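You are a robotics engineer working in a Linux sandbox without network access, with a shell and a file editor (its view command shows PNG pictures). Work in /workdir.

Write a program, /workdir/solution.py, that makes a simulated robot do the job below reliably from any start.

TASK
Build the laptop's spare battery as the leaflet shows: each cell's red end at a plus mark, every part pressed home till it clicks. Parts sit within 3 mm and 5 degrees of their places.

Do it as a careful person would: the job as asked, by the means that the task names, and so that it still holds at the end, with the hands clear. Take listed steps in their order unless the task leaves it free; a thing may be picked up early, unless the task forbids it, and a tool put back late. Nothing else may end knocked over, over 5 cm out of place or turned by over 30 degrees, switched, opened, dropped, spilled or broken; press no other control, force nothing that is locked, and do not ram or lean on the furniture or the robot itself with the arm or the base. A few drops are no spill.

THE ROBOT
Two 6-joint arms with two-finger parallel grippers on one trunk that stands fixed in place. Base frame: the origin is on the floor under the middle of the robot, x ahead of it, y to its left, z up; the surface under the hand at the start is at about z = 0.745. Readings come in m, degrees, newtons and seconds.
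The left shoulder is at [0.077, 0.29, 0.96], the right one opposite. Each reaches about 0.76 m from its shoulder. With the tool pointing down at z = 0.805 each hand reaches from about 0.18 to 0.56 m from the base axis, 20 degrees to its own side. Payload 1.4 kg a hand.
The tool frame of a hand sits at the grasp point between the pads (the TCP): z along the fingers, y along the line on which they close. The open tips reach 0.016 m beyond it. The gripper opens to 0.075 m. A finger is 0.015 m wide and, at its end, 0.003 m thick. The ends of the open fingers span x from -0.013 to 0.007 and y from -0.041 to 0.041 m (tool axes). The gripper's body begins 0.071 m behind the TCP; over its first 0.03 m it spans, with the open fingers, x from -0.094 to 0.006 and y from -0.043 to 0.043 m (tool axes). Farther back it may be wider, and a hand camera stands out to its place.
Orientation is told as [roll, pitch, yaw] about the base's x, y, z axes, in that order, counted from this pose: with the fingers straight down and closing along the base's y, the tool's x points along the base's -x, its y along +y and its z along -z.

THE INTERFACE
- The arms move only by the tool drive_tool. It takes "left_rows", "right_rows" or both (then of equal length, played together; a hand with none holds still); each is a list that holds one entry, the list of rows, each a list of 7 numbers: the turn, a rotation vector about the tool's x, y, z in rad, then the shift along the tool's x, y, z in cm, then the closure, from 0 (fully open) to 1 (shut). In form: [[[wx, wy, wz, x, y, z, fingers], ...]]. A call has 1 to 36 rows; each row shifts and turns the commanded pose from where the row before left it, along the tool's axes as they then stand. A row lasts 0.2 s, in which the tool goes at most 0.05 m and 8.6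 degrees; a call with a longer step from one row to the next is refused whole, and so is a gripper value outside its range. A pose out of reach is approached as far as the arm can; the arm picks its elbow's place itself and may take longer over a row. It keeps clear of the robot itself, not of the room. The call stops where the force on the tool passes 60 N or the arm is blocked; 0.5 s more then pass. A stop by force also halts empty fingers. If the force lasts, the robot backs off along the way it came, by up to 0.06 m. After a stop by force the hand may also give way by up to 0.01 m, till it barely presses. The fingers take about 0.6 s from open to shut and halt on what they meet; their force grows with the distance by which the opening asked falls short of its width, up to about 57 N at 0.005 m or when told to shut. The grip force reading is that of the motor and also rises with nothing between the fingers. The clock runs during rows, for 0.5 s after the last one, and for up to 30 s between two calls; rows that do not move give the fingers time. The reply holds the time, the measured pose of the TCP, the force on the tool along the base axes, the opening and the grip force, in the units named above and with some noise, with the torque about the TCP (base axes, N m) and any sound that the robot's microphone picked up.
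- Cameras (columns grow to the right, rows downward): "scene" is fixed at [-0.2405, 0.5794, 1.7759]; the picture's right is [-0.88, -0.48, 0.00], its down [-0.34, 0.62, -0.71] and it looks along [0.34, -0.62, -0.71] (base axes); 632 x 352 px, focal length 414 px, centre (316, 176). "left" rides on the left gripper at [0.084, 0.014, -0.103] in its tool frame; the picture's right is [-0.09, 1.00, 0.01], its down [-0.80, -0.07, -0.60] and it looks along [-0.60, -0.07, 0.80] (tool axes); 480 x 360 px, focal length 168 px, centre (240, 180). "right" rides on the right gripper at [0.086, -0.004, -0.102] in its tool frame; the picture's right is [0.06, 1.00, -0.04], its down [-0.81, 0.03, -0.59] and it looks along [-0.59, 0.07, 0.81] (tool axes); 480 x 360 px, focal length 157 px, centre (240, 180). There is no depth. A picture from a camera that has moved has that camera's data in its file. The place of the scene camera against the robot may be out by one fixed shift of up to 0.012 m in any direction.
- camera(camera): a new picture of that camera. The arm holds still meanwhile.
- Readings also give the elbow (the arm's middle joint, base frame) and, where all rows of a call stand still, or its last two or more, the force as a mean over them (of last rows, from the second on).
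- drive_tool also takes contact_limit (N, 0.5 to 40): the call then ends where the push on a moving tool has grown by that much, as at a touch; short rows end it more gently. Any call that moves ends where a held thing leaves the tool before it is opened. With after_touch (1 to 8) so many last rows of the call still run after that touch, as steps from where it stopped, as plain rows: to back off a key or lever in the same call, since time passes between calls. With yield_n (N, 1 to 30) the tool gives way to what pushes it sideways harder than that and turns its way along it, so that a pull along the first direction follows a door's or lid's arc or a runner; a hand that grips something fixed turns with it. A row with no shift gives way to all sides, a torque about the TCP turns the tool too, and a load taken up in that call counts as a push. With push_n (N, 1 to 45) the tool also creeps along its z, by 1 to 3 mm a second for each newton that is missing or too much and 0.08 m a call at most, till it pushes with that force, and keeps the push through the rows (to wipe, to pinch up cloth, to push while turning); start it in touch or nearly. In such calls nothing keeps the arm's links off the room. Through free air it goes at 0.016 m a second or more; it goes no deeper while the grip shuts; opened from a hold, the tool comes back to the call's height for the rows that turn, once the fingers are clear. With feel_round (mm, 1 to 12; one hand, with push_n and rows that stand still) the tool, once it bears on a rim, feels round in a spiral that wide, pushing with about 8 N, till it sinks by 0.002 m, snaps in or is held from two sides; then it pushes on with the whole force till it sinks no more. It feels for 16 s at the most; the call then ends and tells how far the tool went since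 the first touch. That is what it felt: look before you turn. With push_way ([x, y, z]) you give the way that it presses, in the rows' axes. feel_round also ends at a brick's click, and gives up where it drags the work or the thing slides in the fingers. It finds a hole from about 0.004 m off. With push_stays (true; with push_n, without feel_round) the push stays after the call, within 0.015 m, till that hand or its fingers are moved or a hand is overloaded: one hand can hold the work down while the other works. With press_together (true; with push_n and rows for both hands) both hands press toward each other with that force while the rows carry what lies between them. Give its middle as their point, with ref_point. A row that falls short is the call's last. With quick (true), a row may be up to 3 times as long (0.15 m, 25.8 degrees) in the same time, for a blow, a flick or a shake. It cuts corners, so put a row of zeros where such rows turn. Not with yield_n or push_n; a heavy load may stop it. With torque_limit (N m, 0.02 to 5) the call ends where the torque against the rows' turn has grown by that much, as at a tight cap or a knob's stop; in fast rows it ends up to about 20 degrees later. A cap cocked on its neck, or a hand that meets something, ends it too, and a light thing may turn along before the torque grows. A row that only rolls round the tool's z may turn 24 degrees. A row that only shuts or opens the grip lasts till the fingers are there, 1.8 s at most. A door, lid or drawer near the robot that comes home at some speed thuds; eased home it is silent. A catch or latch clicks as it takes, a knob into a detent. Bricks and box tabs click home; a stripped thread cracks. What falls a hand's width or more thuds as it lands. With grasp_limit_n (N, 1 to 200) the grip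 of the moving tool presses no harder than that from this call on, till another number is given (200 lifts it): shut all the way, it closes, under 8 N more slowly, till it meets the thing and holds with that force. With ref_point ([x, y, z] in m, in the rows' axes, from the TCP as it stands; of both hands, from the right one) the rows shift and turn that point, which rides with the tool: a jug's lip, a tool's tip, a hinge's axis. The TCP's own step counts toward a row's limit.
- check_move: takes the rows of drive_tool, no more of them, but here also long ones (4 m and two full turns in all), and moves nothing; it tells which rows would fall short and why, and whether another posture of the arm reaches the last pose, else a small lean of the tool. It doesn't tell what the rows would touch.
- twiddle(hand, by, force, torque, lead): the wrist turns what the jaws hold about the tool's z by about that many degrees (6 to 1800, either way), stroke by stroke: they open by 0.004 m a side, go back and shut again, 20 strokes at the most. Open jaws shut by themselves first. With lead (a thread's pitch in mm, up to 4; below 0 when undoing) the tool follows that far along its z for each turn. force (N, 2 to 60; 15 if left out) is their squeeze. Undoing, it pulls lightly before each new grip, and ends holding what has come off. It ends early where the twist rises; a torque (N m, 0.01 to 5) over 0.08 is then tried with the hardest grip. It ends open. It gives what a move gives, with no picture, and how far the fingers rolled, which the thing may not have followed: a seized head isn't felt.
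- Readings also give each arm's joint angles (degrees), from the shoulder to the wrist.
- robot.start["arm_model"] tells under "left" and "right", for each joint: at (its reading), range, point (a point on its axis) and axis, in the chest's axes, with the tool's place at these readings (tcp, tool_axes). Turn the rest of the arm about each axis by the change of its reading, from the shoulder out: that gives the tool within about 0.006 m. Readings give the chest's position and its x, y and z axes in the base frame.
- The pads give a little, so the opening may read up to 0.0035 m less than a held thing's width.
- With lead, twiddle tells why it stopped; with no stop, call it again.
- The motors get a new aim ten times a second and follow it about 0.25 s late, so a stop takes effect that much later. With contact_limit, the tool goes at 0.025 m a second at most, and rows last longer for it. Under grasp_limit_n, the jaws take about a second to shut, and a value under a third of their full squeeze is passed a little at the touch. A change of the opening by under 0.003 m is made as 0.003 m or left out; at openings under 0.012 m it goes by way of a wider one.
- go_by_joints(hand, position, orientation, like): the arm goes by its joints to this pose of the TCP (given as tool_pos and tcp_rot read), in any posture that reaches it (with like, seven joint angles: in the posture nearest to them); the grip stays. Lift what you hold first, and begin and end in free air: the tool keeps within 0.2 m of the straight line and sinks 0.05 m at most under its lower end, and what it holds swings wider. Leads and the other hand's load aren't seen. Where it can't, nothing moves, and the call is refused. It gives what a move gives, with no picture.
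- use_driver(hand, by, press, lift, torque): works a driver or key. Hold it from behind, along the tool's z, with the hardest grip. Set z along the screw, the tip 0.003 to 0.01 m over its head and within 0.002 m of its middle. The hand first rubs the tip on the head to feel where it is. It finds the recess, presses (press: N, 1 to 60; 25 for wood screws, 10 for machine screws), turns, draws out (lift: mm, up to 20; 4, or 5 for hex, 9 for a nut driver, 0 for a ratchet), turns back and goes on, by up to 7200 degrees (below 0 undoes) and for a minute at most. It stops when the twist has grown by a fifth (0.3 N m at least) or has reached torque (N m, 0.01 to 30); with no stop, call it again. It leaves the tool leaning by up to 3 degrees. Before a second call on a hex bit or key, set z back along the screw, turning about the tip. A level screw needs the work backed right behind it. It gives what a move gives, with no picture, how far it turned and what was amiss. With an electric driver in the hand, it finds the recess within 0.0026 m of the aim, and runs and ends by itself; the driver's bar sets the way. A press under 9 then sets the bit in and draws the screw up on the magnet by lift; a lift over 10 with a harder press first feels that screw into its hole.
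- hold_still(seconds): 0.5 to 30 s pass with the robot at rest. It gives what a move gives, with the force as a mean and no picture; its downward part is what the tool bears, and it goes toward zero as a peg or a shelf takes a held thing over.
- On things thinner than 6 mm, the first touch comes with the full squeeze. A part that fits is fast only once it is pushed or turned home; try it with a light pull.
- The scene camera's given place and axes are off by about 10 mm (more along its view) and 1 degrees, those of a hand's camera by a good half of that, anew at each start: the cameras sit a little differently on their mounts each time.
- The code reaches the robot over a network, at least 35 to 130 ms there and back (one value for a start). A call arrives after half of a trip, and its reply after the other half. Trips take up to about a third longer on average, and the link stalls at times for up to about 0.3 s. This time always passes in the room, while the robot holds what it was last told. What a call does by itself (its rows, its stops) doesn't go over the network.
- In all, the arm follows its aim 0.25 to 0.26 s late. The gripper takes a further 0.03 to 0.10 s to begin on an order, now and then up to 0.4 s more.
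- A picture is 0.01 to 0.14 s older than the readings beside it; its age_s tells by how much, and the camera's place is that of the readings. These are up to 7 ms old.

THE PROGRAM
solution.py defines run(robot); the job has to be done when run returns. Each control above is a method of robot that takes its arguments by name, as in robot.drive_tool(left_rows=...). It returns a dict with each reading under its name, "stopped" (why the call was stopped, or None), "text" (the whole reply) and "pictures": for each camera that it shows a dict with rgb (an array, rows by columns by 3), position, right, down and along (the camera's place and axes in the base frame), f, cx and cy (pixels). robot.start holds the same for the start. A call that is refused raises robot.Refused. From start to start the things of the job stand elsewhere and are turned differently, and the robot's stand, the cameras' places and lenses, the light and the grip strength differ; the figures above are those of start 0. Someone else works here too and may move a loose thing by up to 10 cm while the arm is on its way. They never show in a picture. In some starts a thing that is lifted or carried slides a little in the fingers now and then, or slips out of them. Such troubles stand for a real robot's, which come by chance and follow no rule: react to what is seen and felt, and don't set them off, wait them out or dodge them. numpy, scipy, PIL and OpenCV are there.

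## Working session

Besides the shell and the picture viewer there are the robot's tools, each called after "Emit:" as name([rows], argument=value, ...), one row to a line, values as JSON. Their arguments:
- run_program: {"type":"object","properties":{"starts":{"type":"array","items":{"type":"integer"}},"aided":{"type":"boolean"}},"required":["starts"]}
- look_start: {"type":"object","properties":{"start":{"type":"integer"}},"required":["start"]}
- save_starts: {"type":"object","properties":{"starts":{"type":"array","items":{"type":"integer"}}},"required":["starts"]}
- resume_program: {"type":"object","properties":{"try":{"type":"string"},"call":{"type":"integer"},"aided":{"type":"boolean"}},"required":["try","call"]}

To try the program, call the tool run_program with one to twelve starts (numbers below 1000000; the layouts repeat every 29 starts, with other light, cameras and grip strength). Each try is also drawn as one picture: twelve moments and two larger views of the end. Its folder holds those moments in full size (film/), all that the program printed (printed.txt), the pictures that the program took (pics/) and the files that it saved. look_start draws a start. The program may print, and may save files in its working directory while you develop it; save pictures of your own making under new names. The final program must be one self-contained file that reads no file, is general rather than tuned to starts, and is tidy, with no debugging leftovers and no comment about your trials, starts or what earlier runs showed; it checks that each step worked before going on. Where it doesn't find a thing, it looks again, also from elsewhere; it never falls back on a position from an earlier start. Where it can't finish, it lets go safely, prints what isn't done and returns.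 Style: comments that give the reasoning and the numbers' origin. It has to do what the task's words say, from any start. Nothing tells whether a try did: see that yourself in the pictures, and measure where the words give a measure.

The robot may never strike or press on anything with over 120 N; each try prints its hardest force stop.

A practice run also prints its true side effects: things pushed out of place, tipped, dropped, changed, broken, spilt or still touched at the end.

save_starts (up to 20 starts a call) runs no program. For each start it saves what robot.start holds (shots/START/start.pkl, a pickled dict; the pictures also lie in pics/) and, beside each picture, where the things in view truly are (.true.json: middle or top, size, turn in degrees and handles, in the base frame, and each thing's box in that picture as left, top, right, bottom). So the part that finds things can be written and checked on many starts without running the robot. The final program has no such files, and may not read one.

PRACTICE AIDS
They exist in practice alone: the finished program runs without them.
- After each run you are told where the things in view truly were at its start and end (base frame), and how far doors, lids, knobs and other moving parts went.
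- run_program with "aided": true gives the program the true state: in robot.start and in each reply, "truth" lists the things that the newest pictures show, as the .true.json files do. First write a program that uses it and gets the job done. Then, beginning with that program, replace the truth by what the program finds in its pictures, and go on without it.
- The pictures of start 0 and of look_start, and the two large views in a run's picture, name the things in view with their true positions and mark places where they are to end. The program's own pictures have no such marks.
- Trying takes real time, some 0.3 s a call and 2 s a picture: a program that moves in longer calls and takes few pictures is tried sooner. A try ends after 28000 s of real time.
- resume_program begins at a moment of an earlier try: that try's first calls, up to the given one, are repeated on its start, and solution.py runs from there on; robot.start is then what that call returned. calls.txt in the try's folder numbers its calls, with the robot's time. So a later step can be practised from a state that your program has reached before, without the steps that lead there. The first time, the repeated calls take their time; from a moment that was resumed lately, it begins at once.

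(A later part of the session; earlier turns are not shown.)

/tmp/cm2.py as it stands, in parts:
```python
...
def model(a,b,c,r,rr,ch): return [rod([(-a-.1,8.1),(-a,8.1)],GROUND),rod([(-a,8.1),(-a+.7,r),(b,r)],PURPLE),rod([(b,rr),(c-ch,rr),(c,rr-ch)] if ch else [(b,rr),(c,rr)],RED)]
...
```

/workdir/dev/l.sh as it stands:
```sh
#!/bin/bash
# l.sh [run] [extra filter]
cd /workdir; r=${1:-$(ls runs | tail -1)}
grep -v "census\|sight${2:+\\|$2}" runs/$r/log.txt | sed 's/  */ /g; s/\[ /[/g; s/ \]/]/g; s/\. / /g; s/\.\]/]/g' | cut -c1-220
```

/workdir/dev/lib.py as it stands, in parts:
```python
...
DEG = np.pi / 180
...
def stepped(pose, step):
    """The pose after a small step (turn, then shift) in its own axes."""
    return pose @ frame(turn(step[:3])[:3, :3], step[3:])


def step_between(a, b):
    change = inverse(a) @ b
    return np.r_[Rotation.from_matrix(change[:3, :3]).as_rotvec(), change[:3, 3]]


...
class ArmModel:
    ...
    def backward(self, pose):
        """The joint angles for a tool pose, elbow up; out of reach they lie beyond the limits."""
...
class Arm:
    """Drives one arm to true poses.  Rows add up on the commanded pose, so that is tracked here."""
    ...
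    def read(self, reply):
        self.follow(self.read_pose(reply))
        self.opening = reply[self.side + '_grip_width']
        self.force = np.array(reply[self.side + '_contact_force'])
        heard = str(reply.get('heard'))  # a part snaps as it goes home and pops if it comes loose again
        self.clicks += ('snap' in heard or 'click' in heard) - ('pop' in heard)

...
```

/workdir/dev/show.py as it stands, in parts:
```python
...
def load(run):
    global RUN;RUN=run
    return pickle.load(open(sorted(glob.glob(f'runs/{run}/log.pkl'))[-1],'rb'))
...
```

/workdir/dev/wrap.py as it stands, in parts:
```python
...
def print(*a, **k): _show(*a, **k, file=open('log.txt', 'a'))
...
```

Emit:
run_program(starts=[2,5,6,7,8,9], aided=true)

```text
start 2: the program ran to its end; ended at 1122 s after 842 calls; force stops 0; side effects: none; picture: runs/036_start2/film.png
truly, at the start (base frame, m): battery cell middle [0.288, 0.258, 0.775], turned -83.0 degrees; battery cell middle [0.387, 0.266, 0.775], turned -81.0 degrees; battery cell middle [0.476, 0.164, 0.775], turned -80.0 degrees; battery cell middle [0.346, 0.109, 0.775], turned 97.0 degrees; battery cell middle [0.376, 0.151, 0.775], turned -85.0 degrees; battery cell middle [0.52, 0.175, 0.775], turned 98.0 degrees; guard board middle [0.266, -0.407, 0.763], turned -145.0 degrees; battery connector middle [0.348, -0.292, 0.773], turned -34.0 degrees; battery lid middle [0.483, -0.359, 0.775], turned 175.0 degrees; teal battery work board middle [0.41, -0.061, 0.762], turned -85.0 degrees; battery shell middle [0.446, -0.057, 0.778], turned -85.0 degrees
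truly, at the end (base frame, m): battery cell middle [0.426, 0.026, 0.782], turned -85.0 degrees; battery cell middle [0.437, -0.111, 0.782], turned -85.0 degrees; battery lid middle [0.445, -0.061, 0.785], turned -85.0 degrees; water bottle middle [-0.11, 0.572, 0.966], turned 38.0 degrees

start 5: the program ran to its end; ended at 1145 s after 823 calls; force stops 0; side effects: none; picture: runs/036_start5/film.png
truly, at the start (base frame, m): battery cell middle [0.252, 0.303, 0.765], turned -155.0 degrees; battery cell middle [0.348, 0.308, 0.765], turned -160.0 degrees; battery cell middle [0.479, 0.265, 0.765], turned -177.0 degrees; battery cell middle [0.278, 0.145, 0.766], turned 87.0 degrees; battery cell middle [0.366, 0.194, 0.765], turned 73.0 degrees; battery cell middle [0.491, 0.208, 0.765], turned 7.0 degrees; battery connector middle [0.23, -0.33, 0.764], turned 0.0 degrees; battery lid middle [0.421, -0.411, 0.766], turned 96.0 degrees; battery shell middle [0.375, -0.079, 0.765], turned -93.0 degrees; teal battery work board middle [0.337, -0.077, 0.754], turned -93.0 degrees; battery leaflet middle [0.694, -0.056, 0.879], turned -97.0 degrees
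truly, at the end (base frame, m): battery cell middle [0.361, -0.122, 0.769], turned -93.0 degrees; battery connector middle [0.37, -0.183, 0.768], turned -93.0 degrees; battery lid middle [0.375, -0.075, 0.771], turned -93.0 degrees

start 6: the program ran to its end; ended at 1237 s after 891 calls; force stops 0; side effects: none; picture: runs/036_start6/film.png
truly, at the start (base frame, m): battery cell middle [0.25, 0.338, 0.771], turned 51.0 degrees; battery cell middle [0.328, 0.275, 0.771], turned 89.0 degrees; battery cell middle [0.415, 0.346, 0.771], turned 171.0 degrees; battery cell middle [0.267, 0.187, 0.771], turned -91.0 degrees; battery cell middle [0.327, 0.201, 0.771], turned 88.0 degrees; battery cell middle [0.424, 0.151, 0.771], turned -92.0 degrees; guard board middle [0.249, -0.358, 0.769], turned 147.0 degrees; battery connector middle [0.217, -0.32, 0.769], turned 111.0 degrees; battery lid middle [0.385, -0.273, 0.771], turned -41.0 degrees; teal battery work board middle [0.338, -0.037, 0.759], turned -91.0 degrees; battery shell middle [0.377, -0.037, 0.77], turned -91.0 degrees; battery leaflet middle [0.678, -0.056, 0.884], turned -95.0 degrees
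truly, at the end (base frame, m): battery cell middle [0.364, -0.014, 0.774], turned -91.0 degrees; battery cell middle [0.365, 0.052, 0.773], turned -92.0 degrees; battery cell middle [0.363, -0.079, 0.774], turned -91.0 degrees; battery cell middle [0.387, -0.014, 0.773], turned -91.0 degrees; battery cell middle [0.386, -0.079, 0.773], turned -91.0 degrees; battery cell middle [0.388, 0.051, 0.773], turned -91.0 degrees; guard board middle [0.374, -0.122, 0.775], turned -91.0 degrees; battery connector middle [0.373, -0.14, 0.773], turned -91.0 degrees; battery lid middle [0.375, -0.032, 0.777], turned -91.0 degrees

start 7: the program ran to its end; ended at 1169 s after 847 calls; force stops 1, the hardest at 86 N; side effects: none; picture: runs/036_start7/film.png
truly, at the start (base frame, m): battery cell middle [0.263, 0.19, 0.768], turned -92.0 degrees; battery cell middle [0.323, 0.188, 0.768], turned 88.0 degrees; battery cell middle [0.429, 0.243, 0.768], turned 43.0 degrees; battery cell middle [0.28, 0.067, 0.768], turned -104.0 degrees; battery cell middle [0.32, 0.103, 0.768], turned 88.0 degrees; battery cell middle [0.465, 0.11, 0.768], turned 45.0 degrees; battery connector middle [0.228, -0.38, 0.767], turned 125.0 degrees; battery lid middle [0.384, -0.425, 0.769], turned -9.0 degrees; battery shell middle [0.369, -0.113, 0.768], turned -92.0 degrees; teal battery work board middle [0.329, -0.112, 0.756], turned -92.0 degrees; battery leaflet middle [0.668, -0.218, 0.881], turned -83.0 degrees; hinge pack middle [0.525, -0.38, 0.63], turned -47.0 degrees; socket pack middle [0.584, -0.318, 0.631], turned -44.0 degrees
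truly, at the end (base frame, m): battery cell middle [0.356, -0.16, 0.771], turned -92.0 degrees; battery cell middle [0.36, -0.027, 0.771], turned -91.0 degrees; battery cell middle [0.384, -0.027, 0.771], turned -92.0 degrees; battery cell middle [0.382, -0.094, 0.771], turned -91.0 degrees; battery cell middle [0.38, -0.16, 0.771], turned -92.0 degrees; battery cell middle [0.358, -0.093, 0.771], turned -92.0 degrees; guard board middle [0.367, -0.204, 0.773], turned -91.0 degrees; battery connector middle [0.366, -0.224, 0.771], turned -92.0 degrees; battery lid middle [0.384, -0.422, 0.769], turned -10.0 degrees; battery shell middle [0.37, -0.112, 0.768], turned -92.0 degrees; teal battery work board middle [0.33, -0.111, 0.756], turned -92.0 degrees; water bottle middle [-0.114, 0.564, 0.96], turned 31.0 degrees; hinge pack middle [0.525, -0.38, 0.63], turned -47.0 degrees

start 8: the program ran to its end; ended at 1069 s after 732 calls; force stops 1, the hardest at 61 N; side effects: none; picture: runs/036_start8/film.png
truly, at the start (base frame, m): battery cell middle [0.305, 0.292, 0.763], turned 123.0 degrees; battery cell middle [0.42, 0.317, 0.763], turned -91.0 degrees; battery cell middle [0.532, 0.254, 0.763], turned 6.0 degrees; battery cell middle [0.305, 0.172, 0.763], turned 91.0 degrees; battery cell middle [0.386, 0.237, 0.766], turned -17.0 degrees; battery cell middle [0.526, 0.201, 0.763], turned 100.0 degrees; guard board middle [0.319, -0.292, 0.761], turned -141.0 degrees; battery connector middle [0.394, -0.208, 0.761], turned 84.0 degrees; battery lid middle [0.543, -0.316, 0.763], turned -96.0 degrees; teal battery work board middle [0.428, 0.016, 0.751], turned -91.0 degrees; battery shell middle [0.465, 0.015, 0.762], turned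 -91.0 degrees
truly, at the end (base frame, m): battery cell middle [0.446, -0.042, 0.765], turned -92.0 degrees; battery cell middle [0.469, -0.043, 0.765], turned -92.0 degrees; battery cell middle [0.448, 0.023, 0.765], turned -92.0 degrees; battery cell middle [0.472, 0.023, 0.765], turned -92.0 degrees; battery cell middle [0.45, 0.089, 0.765], turned -92.0 degrees; battery connector middle [0.455, -0.104, 0.766], turned -92.0 degrees; battery lid middle [0.459, 0.005, 0.768], turned -92.0 degrees; water bottle middle [-0.018, 0.718, 0.955], turned 48.0 degrees

start 9: the program ran to its end; ended at 1029 s after 762 calls; force stops 0; side effects: none; picture: runs/036_start9/film.png
truly, at the start (base frame, m): battery cell middle [0.327, 0.248, 0.764], turned 86.0 degrees; battery cell middle [0.384, 0.244, 0.764], turned -94.0 degrees; battery cell middle [0.488, 0.244, 0.764], turned 141.0 degrees; battery cell middle [0.345, 0.17, 0.764], turned -87.0 degrees; battery cell middle [0.378, 0.157, 0.764], turned -94.0 degrees; battery cell middle [0.497, 0.088, 0.764], turned -8.0 degrees; guard board middle [0.446, -0.289, 0.762], turned -22.0 degrees; battery connector middle [0.211, -0.358, 0.762], turned 166.0 degrees; battery lid middle [0.459, -0.409, 0.764], turned -24.0 degrees; battery shell middle [0.416, -0.068, 0.767], turned -94.0 degrees; teal battery work board middle [0.379, -0.064, 0.751], turned -94.0 degrees; battery leaflet middle [0.722, -0.11, 0.877], turned -96.0 degrees
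truly, at the end (base frame, m): battery cell middle [0.408, -0.022, 0.77], turned -97.0 degrees; battery cell middle [0.442, 0.043, 0.77], turned -97.0 degrees; battery cell middle [0.399, -0.091, 0.77], turned -97.0 degrees; battery cell middle [0.424, -0.094, 0.77], turned -97.0 degrees; battery cell middle [0.417, 0.046, 0.77], turned -97.0 degrees; battery cell middle [0.433, -0.025, 0.77], turned -97.0 degrees; guard board middle [0.406, -0.137, 0.772], turned -98.0 degrees; battery lid middle [0.418, -0.043, 0.774], turned -98.0 degrees
```

```bash
cd /workdir; for s in 2 5 6 7 8 9; do echo "--- $s"; grep "TROUBLE\|Stopped\|built\|pop\|thud\|Error\|stopped" runs/036_start$s/log.txt | cut -c1-200; grep "=====" runs/036_start$s/log.txt | awk '{printf "%s ", $(NF-2)}'; echo; done
```

```text
--- 2
TROUBLE 398 the cell lies askew
The battery is built: every part has clicked home.
75 139 207 279 346 461 557 707 797 
--- 5
   [100] ['stopped in row 1 (left hand): the held thing left the tool; the commanded pose is now the measured one']
TROUBLE 100 stopped in row 1 (left hand): the held thing left the tool; the commanded pose is now the measured one
   [608] ['stopped in row 6 (right hand): the held thing left the tool; the commanded pose is now the measured one']
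TROUBLE 608 stopped in row 6 (right hand): the held thing left the tool; the commanded pose is now the measured one
The battery is built: every part has clicked home.
86 168 235 300 401 505 596 669 774 
--- 6
   [326] ['stopped in row 1 (left hand): the held thing left the tool; the commanded pose is now the measured one']
TROUBLE 326 stopped in row 1 (left hand): the held thing left the tool; the commanded pose is now the measured one
TROUBLE 331 the cell is not where it was
   [419] ['stopped in row 6 (left hand): the held thing left the tool; the commanded pose is now the measured one']
TROUBLE 419 stopped in row 6 (left hand): the held thing left the tool; the commanded pose is now the measured one
TROUBLE 812 the fingers did not close on the lid
The battery is built: every part has clicked home.
99 173 241 309 398 490 587 670 792 
--- 7
   [546] ['stopped in row 9 (right hand): the arm was blocked (hand on something outside); the commanded pose is now the measured one']
TROUBLE 551 stopped in row 9 (right hand): the arm was blocked (hand on something outside); the commanded pose is now the measured one
   [630] ['stopped in row 1 (right hand): the force on the tool passed its limit at 86 N (the readings are from after the stop); the commanded pose is now the measured one']
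TROUBLE 630 stopped in row 1 (right hand): the force on the tool passed its limit at 86 N (the readings are from after the stop); the commanded pose is now the measured one
TROUBLE 689 the connector lies askew
TROUBLE 787 the connector did not click home
TROUBLE 846 the connector lies askew
Stopped: the connector lies askew.  Not fitted: connector, lid
81 142 203 273 333 397 474 606 
--- 8
TROUBLE 507 the right arm could not reach
   [600] ['stopped in row 4 (right hand): the force on the tool passed its limit at 61 N (the readings are from after the stop); the commanded pose is now the measured one']
TROUBLE 606 stopped in row 4 (right hand): the force on the tool passed its limit at 61 N (the readings are from after the stop); the commanded pose is now the measured one
The battery is built: every part has clicked home.
78 145 211 281 345 401 461 509 645 
--- 9
The battery is built: every part has clicked home.
110 173 238 316 385 451 539 590 682 
```

```bash
cd /workdir && dev/l.sh 036_start7 " watch\|  z " | awk '/===== guard/{f=1} f' | cut -c1-190
```

```text
===== guard board call 474 t 0
PLAN guard board 11.15 10.49 right [0 1 0] 34.48 0 False
 grip 18.3 18.79 [0.4 0.1 0.4 0.9 0.1 -1.9]
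 held 496 0.98 0.98 0.98 0 [0 -0.2 0.1 0.5 0.2 -0.5]
 held 499 0.85 0.86 1.0 0 [0 0.6 0 0 0 -0.2]
 held 502 0.87 0.88 1.0 0 [0 0.4 0 0.1 0 -0.2]
 over [-1 -1 0] [5.1 -12 0.2 0.8 2.7 12.9] TRUE [1 4.2 11.9] yaw 0 tilt 13 sh 768 0
 dip 5.42 [0.3 1.9 7.2] [-1.7 -0.4 3.3] TRUE [1.1 3.2 6.9] yaw 0 tilt 13 sh 768 0
 drawn [-2.6 1 6.8] [1.6 -4.4 4.1] TRUE [-0.9 3.2 5.9] yaw -1 tilt 15 sh 768 0
 low [-3.3 0.6 6.3] [-1.1 -9.3 12.5] TRUE [-0.9 3.2 5.9] yaw -1 tilt 15 sh 768 0
 level [1.2 -0.2 0.4 -0.8 0.7 4.7] [0.1 -1.5 5.2] TRUE [0.1 3.2 5.9] yaw 0 tilt 3 sh 768 0
 held 525 0.84 0.89 0.98 0 [0 0.1 0 0.2 0 -0.2]
 held 528 0.87 0.96 0.98 0 [0 0.1 -0.1 0.1 0 -0.2]
 over [-1 1 0] [-5.1 -12 -0.3 2.2 -2.2 13.2] TRUE [1.2 -0.8 12.9] yaw 1 tilt 15 sh 768 0
 dip 5.42 [1.5 0 6.2] [1.7 -1.2 3.1] TRUE [1.1 1.2 5.9] yaw 1 tilt 15 sh 768 0
 drawn [-2.7 1.4 4.8] [-3.4 -5.9 5.2] TRUE [-1.9 2.1 3.9] yaw 2 tilt 17 sh 768 0
 low [-2.7 1.3 4.3] [-4.4 -7.1 7.9] TRUE [-1.9 2.1 3.9] yaw 2 tilt 17 sh 768 0
 level [-0.3 0 -0.3 -0.3 -0.4 1.1] [-0.9 -1.3 6.9] TRUE [-0.8 1.2 1.9] yaw 0 tilt 3 sh 768 0
 push 12 [-0.2 0 10.9] TRUE [-0.8 1.2 1.9] yaw 0 tilt 2 sh 768 0
 push 22 [-0.1 0.9 20.1] TRUE [0.2 1.2 1.9] yaw 0 tilt 0 sh 768 0
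 push 32 [-1.1 -0.1 29.1] TRUE [0.2 1.2 0.9] yaw 0 tilt 5 sh 768 0
 [546] ['stopped in row 9 (right hand): the arm was blocked (hand on something outside); the commanded pose is now the measured one']
TROUBLE 551 stopped in row 9 (right hand): the arm was blocked (hand on something outside); the commanded pose is now the measured one
PLAN guard board 3.16 6.91 right [0 -1 0] -10.91 0 False
 grip 18.3 18.79 [-0.2 -0.1 0.1 1.1 0.6 -0.4]
 held 567 0.94 0.94 0.94 0 [0.1 0 0.1 -0.5 0 0]
 held 570 0.85 0.81 0.79 0 [0 -0.1 -0.1 0.2 0 0.1]
 held 573 0.88 0.86 0.85 0 [0 0 0.1 0.1 0 0.1]
 over [-1 -1 0] [5 -12 0.2 1.4 2.4 9.3] TRUE [0.1 3.2 8.9] yaw 0 tilt 13 sh 768 0
 dip 5.42 [1.1 2.7 6.5] [-1.2 -0.9 2] TRUE [0.1 3.2 5.9] yaw 0 tilt 13 sh 768 0
 drawn [-2 -2.4 5.7] [0.7 -3.1 1.1] TRUE [-1.8 -0.9 5.9] yaw -1 tilt 14 sh 768 0
 low [-2.8 -2.3 3.2] [-0.5 -1.9 7.9] TRUE [-1.8 0.1 3.9] yaw 0 tilt 14 sh 768 0
 level [0.8 -3.3 0 1.5 0 0.1] [-1.6 -0.6 13] TRUE [-0.8 1.2 1.9] yaw 0 tilt 3 sh 768 0
 push 12 [-1.9 0.9 21] TRUE [-0.8 0.2 0.9] yaw 1 tilt 5 sh 768 0
 push 22 [-1.1 0.6 28.7] TRUE [-0.8 0.2 0.9] yaw 1 tilt 5 sh 768 0
 [599] ['heard: snap']
 push 32 [-0.7 0.6 38.2] TRUE [0.2 0.2 -0.1] yaw 1 tilt 1 sh 768 0
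===== connector call 606 t 0
PLAN connector 6.46 20.79 right [0 -1 0] 33.12 0 True
 grip 20.2 21.1 [-0.2 0.5 0 0.4 -0.4 0.2]
 held 622 0.68 0.68 0.69 0 [0.1 -0.2 0 -0.2 0 0.4]
 [630] ['stopped in row 1 (right hand): the force on the tool passed its limit at 86 N (the readings are from after the stop); the commanded pose is now the measured one']
TROUBLE 630 stopped in row 1 (right hand): the force on the tool passed its limit at 86 N (the readings are from after the stop); the commanded pose is now the measured one
PLAN connector 1.43 5.44 right [0 -1 0] 10.03 0 False
 grip 20.2 21.1 [0.2 0.2 0.1 0.6 -1.3 2.8]
 held 648 0.64 0.63 0.64 0 [0 -0.3 0 -0.5 0 0.2]
 held 651 0.6 0.59 0.6 0 [0 -0.3 0 0 0 0]
 held 654 0.63 0.7 0.59 0 [0 -0.2 0 0 0 0]
 over [-1 -1 0] [10 2.5 0.3 2.9 1.8 14.3] TRUE [5.5 2 15.7] yaw 5 tilt 27 sh 768 0
 dip 6.66 [3.3 1.2 8.1] [-1.8 -0.8 4.2] TRUE [5.6 1.1 9.7] yaw 5 tilt 28 sh 768 0
 drawn [-4.2 -2.2 7.3] [0.3 -2.4 3.4] TRUE [-0.4 -1.2 8.7] yaw 5 tilt 28 sh 768 0
 low [-4.1 -2.1 7] [-0.4 -3 8.3] TRUE [-0.4 -1.2 8.7] yaw 5 tilt 28 sh 768 0
 level [0.3 2.6 0.3 -5.3 -0.2 5.8] [-0.6 -2.1 6.5] TRUE [-0.4 -0.2 6.7] yaw 0 tilt 26 sh 768 0
 push 12 [-0.1 -5.3 9.5] TRUE [-0.4 -0.2 6.7] yaw 0 tilt 26 sh 768 0
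 push 22 [-0.9 -5.3 19.6] TRUE [-0.4 -0.2 6.7] yaw 0 tilt 26 sh 768 0
 push 32 [0.6 -5.5 27.4] TRUE [-0.4 -0.2 6.7] yaw 1 tilt 26 sh 768 0
 push 42 [-0.6 -4.6 35.1] TRUE [0.6 -0.1 5.7] yaw 1 tilt 34 sh 768 0
 push 12 [0.1 -5.9 10.4] TRUE [0.6 -0.1 5.7] yaw 0 tilt 34 sh 768 0
 push 22 [0.5 -4 18.3] TRUE [-0.4 -0.2 5.7] yaw 0 tilt 34 sh 768 0
 push 32 [0.8 -4.8 27.9] TRUE [0.6 -0.1 5.7] yaw 1 tilt 34 sh 768 0
 push 42 [0.1 -5.1 37.4] TRUE [0.6 -0.1 5.7] yaw 1 tilt 34 sh 768 0
 push 52 [-0.8 -5.2 47.9] TRUE [0.6 -0.1 5.7] yaw 1 tilt 34 sh 768 0
 lies connector [-0.5 -2.1 0.2 6.2 -0.2 2.2] TRUE [5.6 0.1 0.7] yaw 0 tilt 77 sh 768 0
TROUBLE 689 the connector lies askew
PLAN connector 2.6 4.12 right [0 -1 0] 2.5 0 False
 grip 20.0 21.1 [0.1 0.2 0 -0.2 0 0.7]
 held 706 0.88 0.88 0.9 0 [0 -0.4 0 -0.7 0.1 -0.1]
 held 709 1.0 1.0 0.98 0 [0 -0.3 0 0 0 -0.1]
 held 712 0.92 0.87 0.89 0 [0 0 0 0 0 0]
 over [-1 -1 0] [10.1 2.6 0.1 2.9 1.4 14] TRUE [2.5 1.9 13.7] yaw 56 tilt 83 sh 768 0
 dip 6.66 [4.2 2.3 7.5] [-2.2 -0.5 3.7] TRUE [2.5 2.9 7.7] yaw 55 tilt 83 sh 768 0
 drawn [0.7 -2.5 6.9] [1.3 -3.3 0.6] TRUE [1.6 -1.1 6.7] yaw 52 tilt 82 sh 768 0
 low [-0.9 -2.7 4.4] [-0.4 -4.4 8.5] TRUE [1.6 -1.1 4.7] yaw 52 tilt 81 sh 768 0
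 level [0.6 1.9 -0.3 1.2 -0.4 0.4] [-0.6 -1.2 6] TRUE [1.6 -0.1 0.7] yaw 2 tilt 81 sh 768 0
 push 12 [-0.2 -6.1 8.6] TRUE [1.6 -0.1 0.7] yaw 3 tilt 81 sh 768 0
 push 22 [-0.6 -4.3 18.5] TRUE [1.6 -0.1 0.7] yaw 2 tilt 81 sh 768 0
 push 32 [-0.2 -6.9 28.7] TRUE [1.6 -0.1 -0.3] yaw 0 tilt 81 sh 768 0
 push 42 [0.7 -6.3 40.7] TRUE [1.6 -0.1 -0.3] yaw 0 tilt 81 sh 768 0
 push 12 [-0.4 -4.4 10.8] TRUE [1.6 -0.1 0.7] yaw -5 tilt 81 sh 768 0
 push 22 [0 -5 20.8] TRUE [1.6 -0.1 0.7] yaw 0 tilt 81 sh 768 0
 push 32 [0.4 -5 28.7] TRUE [1.6 -0.1 -0.3] yaw 0 tilt 81 sh 768 0
 push 42 [0.3 -6.1 38.2] TRUE [1.6 -0.1 -0.3] yaw 0 tilt 81 sh 768 0
 push 52 [-1 -4.9 46] TRUE [1.6 -0.1 -0.3] yaw 1 tilt 81 sh 768 0
 lies connector [-0.1 3.4 0.1 2.5 -0.3 2.3] TRUE [1.6 -0.1 0.7] yaw 0 tilt 81 sh 768 0
 touch -0.0 [-0.2 0.1 0 1.1 0.7 1.8] TRUE [1.6 -0.1 0.7] yaw 0 tilt 81 sh 768 0
 push 12 [0.8 0 10.4] TRUE [1.6 -0.1 0.7] yaw 0 tilt 84 sh 768 0
 push 22 [-0.8 0.7 19.3] TRUE [2.6 -0.1 0.7] yaw 2 tilt 89 sh 768 0
 push 32 [2.9 -0.5 28.6] TRUE [2.6 -0.1 0.7] yaw 3 tilt 89 sh 768 0
 push 42 [-0.1 -1.3 39.1] TRUE [2.6 -0.1 0.7] yaw 5 tilt 89 sh 768 0
 push 52 [-0.2 -1.1 51.3] TRUE [2.6 -0.1 0.7] yaw 15 tilt 90 sh 768 0
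 lies connector [-0.8 3.4 0.5 2 -0.5 0.9] TRUE [1.6 -0.1 -0.3] yaw 0 tilt 81 sh 768 0
 touch -0.0 [-0.1 0.1 0.1 0.4 -0.7 0.7] TRUE [1.6 -0.1 -0.3] yaw 0 tilt 81 sh 768 0
 push 12 [-0.1 -0.1 9.6] TRUE [2.6 -0.1 0.7] yaw 1 tilt 88 sh 768 0
 push 22 [0.6 0 21.7] TRUE [2.6 -0.1 0.7] yaw 3 tilt 89 sh 768 0
 push 32 [1.3 0 28] TRUE [2.6 -0.1 0.7] yaw 13 tilt 90 sh 768 0
 push 42 [0.6 0 39.2] TRUE [2.6 -0.1 0.7] yaw 68 tilt 90 sh 768 0
 push 52 [0.9 -0.7 50.3] TRUE [2.6 -0.1 0.7] yaw 71 tilt 90 sh 768 0
TROUBLE 787 the connector did not click home
PLAN connector 3.7 4.62 right [0 1 0] 3.11 0 False
 grip 20.2 21.1 [0 0.3 0 1.1 -0.2 -0.8]
 held 803 0.64 0.62 0.69 0 [0 -0.8 -0.1 4.8 0 0.6]
 held 806 0.68 0.68 0.69 0 [0 -0.3 0 0.2 0 -0.1]
 held 809 0.7 0.7 0.72 0 [0 -0.1 0 0 0 0]
 over [-1 -1 0] [9.9 2.4 0.1 3 1 15.2] TRUE [2.5 1.9 16.7] yaw 48 tilt 81 sh 768 0
 dip 6.66 [4.5 1.3 5.7] [-1 -0.2 0.8] TRUE [3.5 2 7.7] yaw 50 tilt 81 sh 768 0
 drawn [0.3 -2.3 5.1] [1.8 -3.4 0] TRUE [0.6 -1.1 6.7] yaw 47 tilt 80 sh 768 0
 low [-1.5 -2.6 3.3] [-2.8 -6.4 10.2] TRUE [0.6 -0.1 4.7] yaw 48 tilt 80 sh 768 0
 level [0.4 2.3 -0.1 0 -1 -1] [-0.1 -1.8 3.4] TRUE [1.6 -0.1 0.7] yaw 4 tilt 80 sh 768 0
 push 12 [-0.4 -6.1 10.8] TRUE [1.6 -0.1 0.7] yaw 4 tilt 80 sh 768 0
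 push 22 [1.1 -4 17] TRUE [1.6 -0.1 -0.3] yaw 1 tilt 81 sh 768 0
 push 32 [1.1 -4.2 27.2] TRUE [1.6 -0.1 -0.3] yaw 1 tilt 81 sh 768 0
 push 42 [-0.1 -3 38.7] TRUE [1.6 -0.1 -0.3] yaw 1 tilt 81 sh 768 0
 push 12 [-0.2 -4.7 11.6] TRUE [1.6 -0.1 0.7] yaw -2 tilt 82 sh 768 0
 push 22 [-0.4 -4.4 19.4] TRUE [1.6 -0.1 -0.3] yaw 1 tilt 82 sh 768 0
 push 32 [0.9 -3.9 26.8] TRUE [1.6 -0.1 -0.3] yaw 2 tilt 82 sh 768 0
 push 42 [0.1 -3.7 38.3] TRUE [1.6 -0.1 -0.3] yaw 1 tilt 82 sh 768 0
 push 52 [-0.1 -5 48.5] TRUE [1.6 -0.1 -0.3] yaw 1 tilt 81 sh 768 0
 lies connector [0 0.7 -0.2 -3.5 -0.3 2.1] TRUE [1.6 -0.1 0.7] yaw 0 tilt 81 sh 768 0
TROUBLE 846 the connector lies askew
Stopped: the connector lies askew Not fitted: connector, lid
cpu 84 call 847 t 1169
```

```bash
cd /workdir && python3 -m dev.c 036_start7 622 634; python3 -m dev.t 036_start7 622 650 connector; python3 -m dev.c 036_start7 542 552
```

```text
623 r  25 [-149.7  451.8   34. ] 866.8 [254.7 -36.2 808.1] [2.2, -31.8, 83.2] 0.0202 [-0.5, 0.6, -0.1] ([0.259, -0.03, 0.794], -94.0, 25)
624 r  2 [-2.4 -3.8  2.1] 867.8 [259.6 -32.2 808.3] [2.0, -34.5, 83.5] 0.0202 [0.2, -0.1, 0.1] ([0.263, -0.025, 0.794], -94.0, 23)
625 r  4 [ 9.6 -2.4 12. ] 869.3 [261.  -34.1 791.7] [1.7, -35.2, 83.5] 0.0202 [0.3, -0.1, -0.6] ([0.264, -0.026, 0.778], -94.0, 22)
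626 r  2 [ 2.1 -1.3  4.3] 870.4 [261.5 -32.5 787.1] [1.5, -35.5, 83.7] 0.0202 [0.7, 0.6, 0.9] ([0.266, -0.025, 0.773], -94.0, 22)
627 r  1 [ 1.7 -0.6  2.6] 871.3 [263.2 -33.5 784.4] [1.6, -35.6, 83.1] 0.0202 [-1.4, -0.3, 1.4] ([0.267, -0.026, 0.77], -95.0, 21)
628 r  1 [0.4 0.1 1.4] 872.1 [263.8 -32.5 783.8] [1.9, -36.1, 82.9] 0.0202 [-0.2, -0.3, 2.4] ([0.267, -0.025, 0.77], -95.0, 21)
629 r  8 [28.3  8.7 16. ] 874.4 [263.  -31.5 781.7] [2.2, -35.4, 83.0] 0.0202 [-4.3, -8.9, 24.6] ([0.268, -0.024, 0.77], -94.0, 21)
630 r  4 [ 0.  0. -0.] 875.4 [262.7 -31.5 778.2] [2.6, -34.7, 82.6] 0.0332 [0.0, -0.2, -0.2] ([0.268, -0.027, 0.768], -94.0, 0)
631 r  4 [ 0.  0. -0.] 877.3 [263.1 -31.8 778. ] [2.2, -34.5, 82.8] 0.0363 [0.0, -1.2, 2.5] ([0.268, -0.027, 0.768], -94.0, 0)
632 r  6 [-26.7   1.8 -38.5] 879.2 [262.6 -33.6 820.2] [2.3, -34.0, 82.7] 0.0363 [-1.4, -0.9, -1.2] ([0.268, -0.027, 0.768], -94.0, 0)
633 r  1 [-2.6  0.2 -3.7] 880.1 [261.4 -33.4 824.7] [2.4, -34.0, 82.8] 0.0363 [-0.3, -0.8, -0.1] ([0.268, -0.027, 0.768], -94.0, 0)
634 r  10 [-10.2   1.1  -3.8] 882.8 [261.3 -22.8 834.9] [-0.3, 9.5, 83.5] 0.0363 [-0.1, -0.6, -0.1] ([0.268, -0.027, 0.768], -94.0, 0)
622 None  ('conn', [236, -460, 812], -36, 90)
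623 ('r', [255, -36, 808], 20.2, -0.1)  ('conn', [259, -30, 794], -94, 25)
624 ('r', [260, -32, 808], 20.2, 0.1)  ('conn', [263, -25, 794], -94, 23)
625 ('r', [261, -34, 792], 20.2, -0.6)  ('conn', [264, -26, 778], -94, 22)
626 ('r', [262, -32, 787], 20.2, 0.9)  ('conn', [266, -25, 773], -94, 22)
627 ('r', [263, -34, 784], 20.2, 1.4)  ('conn', [267, -26, 770], -95, 21)
628 ('r', [264, -32, 784], 20.2, 2.4)  ('conn', [267, -25, 770], -95, 21)
629 ('r', [263, -32, 782], 20.2, 24.6)  ('conn', [268, -24, 770], -94, 21)
630 ('r', [263, -32, 778], 33.2, -0.2)  ('conn', [268, -27, 768], -94, 0)
631 ('r', [263, -32, 778], 36.3, 2.5)  ('conn', [268, -27, 768], -94, 0)
632 ('r', [263, -34, 820], 36.3, -1.2)  ('conn', [268, -27, 768], -94, 0)
633 ('r', [261, -33, 825], 36.3, -0.1)  ('conn', [268, -27, 768], -94, 0)
634 ('r', [261, -23, 835], 36.3, -0.1)  ('conn', [268, -27, 768], -94, 0)
635 None  ('conn', [268, -27, 768], -94, 0)
636 ('r', [262, -22, 818], 36.3, 0.6)  ('conn', [268, -27, 768], -94, 0)
637 ('r', [263, -24, 808], 36.3, 0.7)  ('conn', [268, -27, 768], -94, 0)
638 None  ('conn', [268, -27, 768], -94, 0)
639 ('r', [263, -25, 796], 36.3, -0.5)  ('conn', [268, -27, 768], -94, 0)
640 ('r', [265, -25, 792], 36.3, 0.0)  ('conn', [268, -27, 768], -94, 0)
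641 ('r', [265, -26, 789], 36.3, -0.3)  ('conn', [268, -27, 768], -94, 0)
642 ('r', [266, -26, 786], 36.3, 0.7)  ('conn', [268, -27, 768], -94, 0)
643 ('r', [265, -26, 785], 36.3, -1.1)  ('conn', [268, -27, 768], -94, 0)
644 ('r', [264, -25, 785], 36.3, -0.1)  ('conn', [268, -27, 768], -94, 0)
645 ('r', [264, -25, 784], 20.2, 0.6)  ('conn', [269, -28, 768], -94, 0)
646 ('r', [262, -26, 823], 20.2, -1.3)  ('conn', [267, -28, 807], -94, 0)
647 ('r', [263, -26, 829], 20.2, -0.7)  ('conn', [267, -28, 813], -94, 0)
648 None  ('conn', [267, -28, 813], -94, 0)
649 ('r', [362, -233, 830], 20.2, -0.2)  ('conn', [366, -229, 817], -87, 26)
650 ('r', [364, -233, 820], 20.2, -0.2)  ('conn', [368, -228, 807], -87, 27)
542 r  8 [-24.2 -14.5  -0.8] 738.4 [ 367.9 -212.5  792.2] [-2.7, 33.5, -95.7] 0.0183 [-0.9, -1.3, 6.9] ([0.367, -0.204, 0.774], -92.0, 3)
543 r  9 [-22.3  -7.3  11.2] 740.8 [ 367.9 -213.7  790.6] [-2.9, 33.1, -95.9] 0.0183 [-0.2, 0.0, 10.9] ([0.367, -0.204, 0.774], -92.0, 2)
544 r  10 [-27.8 -10.1  17.8] 743.5 [ 367.5 -215.4  788.5] [-2.7, 32.6, -96.0] 0.0183 [-0.1, 0.9, 20.1] ([0.367, -0.205, 0.774], -92.0, 0)
545 r  10 [-26.2 -11.4  18.3] 746.1 [ 364.1 -217.2  783.8] [-3.6, 31.6, -96.4] 0.0183 [-1.1, -0.1, 29.1] ([0.367, -0.205, 0.773], -92.0, 5)
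546 r  10 [-24.2 -10.2  19.4] 748.4 [ 367.2 -213.3  790.2] [-3.0, 33.9, -96.5] 0.0185 [-0.2, -3.8, 6.6] ([0.367, -0.205, 0.777], -92.0, 1)
547 r  6 [-5.8 -1.9  3.2] 750.3 [ 367.4 -214.   785.9] [-2.8, 32.6, -96.2] 0.0183 [0.5, 0.0, 7.0] ([0.367, -0.204, 0.774], -92.0, 1)
548 r  4 [ 0. -0. -0.] 752.0 [ 368.4 -214.1  785.3] [-2.3, 32.7, -95.9] 0.0235 [-0.8, -0.8, 5.6] ([0.367, -0.204, 0.774], -92.0, 1)
549 r  5 [-3.1  1.4  3.6] 753.6 [ 368.6 -214.2  784.9] [-2.2, 32.3, -95.5] 0.0235 [-0.3, -1.9, 7.8] ([0.367, -0.205, 0.774], -91.0, 2)
550 r  3 [ 11.4  -0.6 -18.8] 754.9 [ 364.9 -218.7  789.2] [-2.8, 28.5, -95.4] 0.0233 [1.2, -0.4, -0.3] ([0.366, -0.205, 0.774], -92.0, 0)
551 r  3 [  9.1  -0.5 -14.9] 756.1 [ 361.6 -218.4  805.2] [-3.5, 28.1, -95.8] 0.0233 [0.7, 0.8, -1.0] ([0.367, -0.205, 0.774], -92.0, 0)
552 r  4 [ 0. -0. -0.] 758.0 [ 362.4 -219.3  805.1] [-3.6, 27.6, -95.9] 0.0323 [0.3, 0.1, -0.1] ([0.367, -0.205, 0.774], -92.0, 0)
```

```bash
cd /workdir && dev/l.sh 036_start8 " watch\|  z " | awk '/===== guard/{f=1} f' | cut -c1-170
```

```text
===== guard board call 461 t 0
PLAN guard board 3.35 6.78 right [0 -1 0] -12.41 0 False
 grip 18.1 18.59 [-0.1 0 -0.1 0.7 -0.1 1.5]
 held 474 0.95 0.95 0.96 0 [0 0.2 0 0 0 -0.3]
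 held 477 0.82 0.78 0.77 0 [-0.1 -0.4 0.1 0 0 -0.1]
 held 480 0.9 0.89 0.86 0 [0 -0.3 0.1 0.1 -0.1 0]
 over [-1 -1 0] [5 -12 0 1.3 2.1 11.4] TRUE [-0.9 1.6 11] yaw -1 tilt 14 sh 762 0
 dip 5.42 [0.1 4.2 5.9] [1.3 1.7 3.5] TRUE [-1.9 2.6 6] yaw -1 tilt 14 sh 762 0
 drawn [-2.3 -1.4 5.3] [4 0.9 -1.2] TRUE [-1.8 -1.4 5] yaw -2 tilt 15 sh 762 0
 low [-3.3 -1.9 2] [-0.7 -3.6 6.2] TRUE [-1.8 -1.4 4] yaw -2 tilt 15 sh 762 0
 level [0 0 -0.4 -1.6 -1.7 -0.1] [1.7 0.3 5.8] TRUE [0.2 -1.4 2] yaw -1 tilt 1 sh 762 0
 push 12 [0.8 -1 10] TRUE [0.2 -1.4 2] yaw -1 tilt 2 sh 762 0
 push 22 [0.6 -0.4 19.6] TRUE [0.2 -1.4 1] yaw -1 tilt 2 sh 762 0
 push 32 [2.6 1 27.9] TRUE [0.2 -1.4 1] yaw -1 tilt 2 sh 762 0
 [505] ['heard: snap']
 push 42 [1.7 1.1 38.5] TRUE [-0.8 -0.4 -0] yaw -1 tilt 0 sh 762 0
 [507] ["right hand out of reach, approached as far as the arm can: row 1 (row 1: the arm can't take that pose from this posture; short by 0.0 m and 3.0 degrees)"]
TROUBLE 507 the right arm could not reach
===== connector call 509 t 0
PLAN connector 5.35 19.78 right [0 1 0] -32.78 0 True
 grip 20.0 20.86 [0.1 -0.1 0.4 0.5 -0.5 -0.2]
 held 526 0.58 0.58 0.77 0 [0 -0.2 -0.1 -0.1 0 0]
 identify 543 connector [10.2 7.8 7.7 7.7] [0 0 1] [370.3 -250.1 763.1]
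 identify 547 connector [27.2 18 17 14.8] [0 0 1] [364.8 -248.5 765.1]
PLAN connector 0.72 4.05 right [0 -1 0] -0.04 0 False
 grip 20.0 20.86 [0.1 0 0.1 0.5 0.3 1.3]
 held 563 0.7 0.7 0.7 0 [-0.1 0.1 -0.1 -0.7 -0.2 0.1]
 held 566 0.98 0.98 0.98 0 [-0.1 -0.2 -0.1 0 0 -0.1]
 held 569 1.0 1.0 1.0 0 [-0.1 -0.1 -0.1 0 0 -0.1]
 over [-1 -1 0] [10 2.4 0.2 3.7 1.3 11.4] TRUE [4.8 -0 13.7] yaw 0 tilt 10 sh 762 0
 dip 6.68 [3.4 2.5 6.1] [-0.4 -0.3 0.3] TRUE [4.7 1 8.7] yaw 0 tilt 10 sh 762 0
 drawn [-1.4 -1.8 4.5] [0 -2.8 -0.4] TRUE [1.8 -2.1 6.7] yaw 0 tilt 10 sh 762 0
 low [-2.3 -2 4.2] [2.1 -1.6 0.4] TRUE [1.8 -2.1 7.7] yaw 0 tilt 11 sh 762 0
 level [2.4 3.9 -0.3 -3.7 -0.9 -1.5] [-0.2 -1.3 9] TRUE [0.8 -1.1 3.7] yaw -1 tilt 4 sh 762 0
 push 12 [0.9 -5.5 22.3] TRUE [0.8 -1.1 2.7] yaw -1 tilt 6 sh 762 0
 push 22 [2.1 -4.2 30.1] TRUE [0.8 -1.1 2.7] yaw -1 tilt 7 sh 762 1
 push 32 [3 -5.6 40.7] TRUE [0.8 -1.1 2.7] yaw 0 tilt 8 sh 762 1
 push 42 [2.1 -3.4 51.5] TRUE [0.8 -1.1 2.7] yaw 0 tilt 9 sh 762 1
 push 12 [-0.1 -4.3 21.1] TRUE [0.8 -1.1 1.7] yaw -1 tilt 4 sh 762 0
 push 22 [0.9 -4.4 29.4] TRUE [0.8 -1.1 2.7] yaw 0 tilt 6 sh 762 1
 push 32 [2.8 -2.2 40] TRUE [0.8 -1.1 2.7] yaw 0 tilt 7 sh 762 1
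 push 42 [3.5 -2.8 54.2] TRUE [0.8 -1.1 2.7] yaw 0 tilt 8 sh 762 1
 [600] ['stopped in row 4 (right hand): the force on the tool passed its limit at 61 N (the readings are from after the stop); the commanded pose is now the measured one'
TROUBLE 606 stopped in row 4 (right hand): the force on the tool passed its limit at 61 N (the readings are from after the stop); the commanded pose is now the measured o
PLAN connector 2.36 4.75 right [0 -1 0] 9.19 0 False
 grip 20.5 20.86 [0 -0.2 -0.1 0.1 0.1 1.7]
 push 12 [-0.3 -6.2 13.8] TRUE [-0.2 -1.1 2.7] yaw 0 tilt 4 sh 764 4
 [637] ['heard: snap']
 push 22 [1.4 -5.6 24.4] TRUE [-0.2 -1.1 0.7] yaw 0 tilt 2 sh 764 5
===== lid call 645 t 0
PLAN lid 1.0 4.37 right [0 -1 0] -10.0 0 False
 grip 52.4 52.45 [-0.1 0.1 0 -0.5 0.4 2.8]
 held 663 1.0 1.0 1.0 0 [0.5 0.1 -0.1 0 -0.1 -0.6]
 held 667 1.0 0.99 0.99 0 [0.2 0 0 0 0 0]
 held 671 0.94 0.95 0.95 0 [0.1 0 0 0 0 0]
 over [1 1 0] [3.8 -1.1 -0.1 -2 -3.1 13.1] TRUE [-1.9 -5 15] yaw -1 tilt 2 sh 764 4
 dip 5.97 [-2.6 -3.4 7] [0.7 0.2 -0.1] TRUE [-1.9 -4 10] yaw -1 tilt 2 sh 764 4
 drawn [0.8 2.1 4.6] [-1.1 -0.4 -0.2] TRUE [1 0 7] yaw 0 tilt 1 sh 764 4
 low [1 3.8 3.2] [3.5 2.9 2.1] TRUE [-0 1 8] yaw 0 tilt 1 sh 762 0
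 level [-0.2 0.6 0 -1 6.7 -2.7] [-0.4 -0.2 6.3] TRUE [-1 1 2] yaw -1 tilt 3 sh 763 3
 [695] ['heard: snap']
 push 12 [1.9 0 16.8] TRUE [-0 1 1] yaw -1 tilt 3 sh 763 3
The battery is built: every part has clicked home.
cpu 99 call 732 t 1068
```

```bash
cd /workdir && cat dev/c.py && cat > dev/cm.py <<'E'
import sys,pickle
from dev.lib import *
np.set_printoptions(suppress=True,linewidth=200,precision=1)
L=[e for e in pickle.load(open(f'runs/{sys.argv[1]}/log.pkl','rb')) if e[0] not in('view','fit')]
side=sys.argv[2];a,b=int(sys.argv[3]),int(sys.argv[4]);minrows=int(sys.argv[5]) if len(sys.argv)>5 else 0
class R: start=L[0][2]
arm=Arm(R,side);cmd=arm.command
for n,(name,k,r) in enumerate(L):
    if name=='drive_tool' and side+'_rows' in k:
        rows=k[side+'_rows'][0]
        for row in rows: cmd=stepped(cmd,np.array(row[:6])/(1,1,1,100,100,100))
        arm.read(r);flag=''
        if r['stopped'] or 'short by' in r['text']:
            flag='RESET from %s'%((arm.model.backward(cmd)-arm.joints)/DEG);cmd=arm.reading
        if a<=n<=b and (len(rows)>=minrows or flag): print(n,len(rows),(arm.model.backward(cmd)-arm.joints)/DEG,step_between(arm.reading,cmd)/U,arm.force,flag)
E
python3 -m dev.cm 036_start7 right 474 720 11; echo; python3 -m dev.cm 036_start7 right 544 553; echo;  python3 -m dev.cm 036_start8 right 503 509;python3 -m dev.cm 036_start8 right 461 700 11
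```

```text
from dev.show import *
C=calls(load(sys.argv[1]))
for n in range(int(sys.argv[2]),min(len(C),int(sys.argv[3])+1)):
    e=C[n];r=e[2]
    if e[0]=='drive_tool':
        k=list(e[1]);s=k[0][:-5];rows=np.array(e[1][k[0]][0]);p=np.array(r[s+'_tool_pos'])
        T=[t for t in r.get('truth',[]) if t['name'].split()[-1] in('cell','connector','lid') or t['name']=='guard board'];t=min(T,key=lambda t:norm(t['centre']-p)) if T else None
        print(n,s[0],{a:e[1][a] for a in k[1:]} or '',len(rows),(rows.sum(0)[3:6]*10).round(1),r['time'],(p*1e3).round(1),r[s+'_tcp_rot'],r[s+'_grip_width'],r[s+'_contact_force'],t and (t['centre'],t['yaw'],t['tilt']))
476 17 [-0.1  0.1 -0.2  0.8 -0.   0.2] [-0.3  0.6  0.1  2.3  0.6 -0.6] [-0.1  0.3  0.6] 
497 17 [ 0.1 -0.2 -0.4  0.6  0.   0.1] [ 0.  -0.   0.   1.5  1.  -2. ] [ 2.4 -0.1 -0.6] 
546 10 [0. 0. 0. 0. 0. 0.] [0. 0. 0. 0. 0. 0.] [-0.2 -3.8  6.6] RESET from [ 0.1  8.3  3.8 -5.  34.1  0.4]
554 29 [-1.8 -2.9 -0.6  1.7 -3.8 -1.1] [  0.4  -4.2   0.4  -4.4  -2.5 -16. ] [ 0.8  0.5 -0.2] 
609 23 [-1.2  2.8 -1.3  1.2 -2.8 -1.8] [-3.1  3.  -0.8 -0.8  1.4  6.8] [ 2.5 -1.3 -1. ] 
623 25 [-1.7 -4.3 -0.4  1.4 -2.6 -0.3] [  0.4  -4.1  -0.1 -17.4  -6.4 -18.6] [-0.5  0.6 -0.1] 
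630 4 [0. 0. 0. 0. 0. 0.] [0. 0. 0. 0. 0. 0.] [ 0.  -0.2 -0.2] RESET from [-0.5 -1.1  1.6 -0.  -0.  -0.2]
649 12 [-0.4  0.2 -0.6  0.3 -0.7 -0.2] [-0.1 -0.6  0.1 -0.7 -2.2 -0.5] [-0.3  0.7 -0.2] 
682 11 [-0.1  1.6  0.8 -0.2 -0.4 -0.3] [-2.2  0.3  0.3  5.   9.8  9.6] [ 0.7 -0.6 10.3] 

544 10 [ 0.1  4.3  1.7 -1.9 16.6  0.1] [  4.9 -16.3   1.7 -60.7 -24.1  27.3] [-0.1  0.9 20.1] 
545 10 [ 0.   5.8  2.8 -3.6 23.6  0.3] [  6.3 -23.2   2.  -86.2 -33.7  33.5] [-1.1 -0.1 29.1] 
546 10 [0. 0. 0. 0. 0. 0.] [0. 0. 0. 0. 0. 0.] [-0.2 -3.8  6.6] RESET from [ 0.1  8.3  3.8 -5.  34.1  0.4]
547 6 [-0.4  0.2  0.1  0.5  0.3 -0.3] [ 0.4 -0.2  0.4 -2.9 -2.4  0.1] [0.5 0.  7. ] 
548 4 [-0.3  0.1  0.   1.   0.4 -0.2] [ 0.8 -0.3  0.6 -2.5 -3.4 -0.4] [-0.8 -0.8  5.6] 
549 5 [-0.2  0.4  0.4 -0.4  1.1  0.2] [ 0.3 -1.1  0.5 -5.4 -2.3  2.9] [-0.3 -1.9  7.8] 
550 3 [-0.7 -1.2 -0.2  1.7 -2.7 -0.3] [ -0.3   2.7   0.5   7.5   0.7 -10.1] [ 1.2 -0.4 -0.3] 
551 3 [-0.9 -1.  -0.9  1.6 -3.1 -0.6] [ -0.8   3.1   0.1   8.2   4.  -11.6] [ 0.7  0.8 -1. ] 
552 4 [-0.9 -1.  -0.6  1.3 -3.5 -0.8] [ -0.9   3.6  -0.    8.9   3.1 -11.3] [ 0.3  0.1 -0.1] 
553 3 [-1.  -0.8 -0.6  1.2 -3.5 -0.9] [ -0.9   3.6  -0.1   8.2   3.2 -11. ] [-0.6  0.4 -0.8] 

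503 7 [ 0.   6.5  4.1  2.6 -0.5  0.5] [-10.9   7.1   2.8  46.4  55.   48.2] [ 0.6 -0.4 19.6] 
504 7 [-0.   8.9  5.9  3.3 -0.6  0.4] [-15.    9.7   3.7  64.9  77.2  63.2] [ 2.6  1.  27.9] 
505 7 [ 0.1 12.2  7.7  3.3 -0.7  0.6] [-19.1  12.4   4.7  84.3 101.8  81.1] [ 1.7  1.1 38.5] 
506 12 [-0.1  2.4  1.  -0.3 -0.5  0.1] [-2.7  1.3  0.7 11.1 11.8 19.4] [ 0.2 -0.4  8.2] 
507 4 [0. 0. 0. 0. 0. 0.] [0. 0. 0. 0. 0. 0.] [ 0.   0.5 -0.1] RESET from [ 0.   2.6  0.9 -0.3 -0.6  0.2]
508 4 [-0.  -0.1  0.   0.1 -0.  -0. ] [ 0.  -0.   0.   0.1 -0.  -0.4] [ 0.7 -0.1  4.4] 
463 15 [ 0.2 -0.5  0.4 -0.5 -0.2  0.7] [ 0.1 -0.6  0.4 -1.4  1.3 -0.5] [-0.1  0.5 -0.9] 
475 14 [ 0.1  0.3  0.1  0.1  0.3 -0.1] [-0.2  0.5 -0.2  0.8  1.6  2.5] [-1.1 -1.3  0. ] 
506 12 [-0.1  2.4  1.  -0.3 -0.5  0.1] [-2.7  1.3  0.7 11.1 11.8 19.4] [ 0.2 -0.4  8.2] 
507 4 [0. 0. 0. 0. 0. 0.] [0. 0. 0. 0. 0. 0.] [ 0.   0.5 -0.1] RESET from [ 0.   2.6  0.9 -0.3 -0.6  0.2]
528 29 [ 1.3 -2.9 -3.   4.1 -0.5  2.2] [ -0.8   0.1   0.2  17.4  15.2 -17.7] [ 0.1 -0.2 -0.8] 
540 16 [ 0.8  1.5 -7.7  5.4  0.1  0.3] [ -0.2  -0.7  -0.5 -12.2   9.6 -23. ] [ 0.8 -0.2 -0.1] 
546 16 [ 0.1 -1.2 -5.   5.7  0.1 -0.1] [  0.5  -0.2  -0.2  -9.  -12.3 -23.1] [ 1.7 -0.1 -0.6] 
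588 11 [ 0.4  3.1 -4.2  3.6 -3.6 -0.1] [ -4.2  -1.5  -0.3 -10.9   7.9   8.7] [-0.2 -1.3  9. ] 
593 12 [ 0.3  4.1 -1.6  0.9 -4.8  0.4] [-5.6 -2.   0.3 -6.2 20.3 23.9] [ 0.1 -2.2 20.4] 
596 11 [ 1.4  5.5 -3.1 -0.3 -7.5  0.1] [ -6.2  -5.   -1.1 -25.1  20.7  32.6] [-0.1 -4.3 21.1] 
600 7 [0. 0. 0. 0. 0. 0.] [0. 0. 0. 0. 0. 0.] [-1.5 -1.6  3.7] RESET from [  1.7  17.7   7.9   2.1 -16.3   2.3]
636 12 [ 1.4  2.   1.8 -6.5 -7.9 -0.1] [ -2.7  -8.   -1.4 -35.7  14.6  26.4] [-0.3 -6.2 13.8] 
638 12 [ 0.3  0.4  1.7 -2.2 -1.1  0.2] [-0.6 -1.  -0.1 -4.6  5.4 10.4] [ 0.1 -1.6  8.9] 
648 12 [-0.4 -3.1  0.2  0.7  0.8 -0.3] [  2.3   0.6  -0.3   0.7  -5.4 -24.7] [-0.5 -0.5  0.1] 
665 17 [ 0.3 -1.9 -0.5  1.   2.8 -0.1] [  3.    0.7  -0.5  -2.3  -7.5 -16.7] [ 3.   3.1 -1.2] 
```

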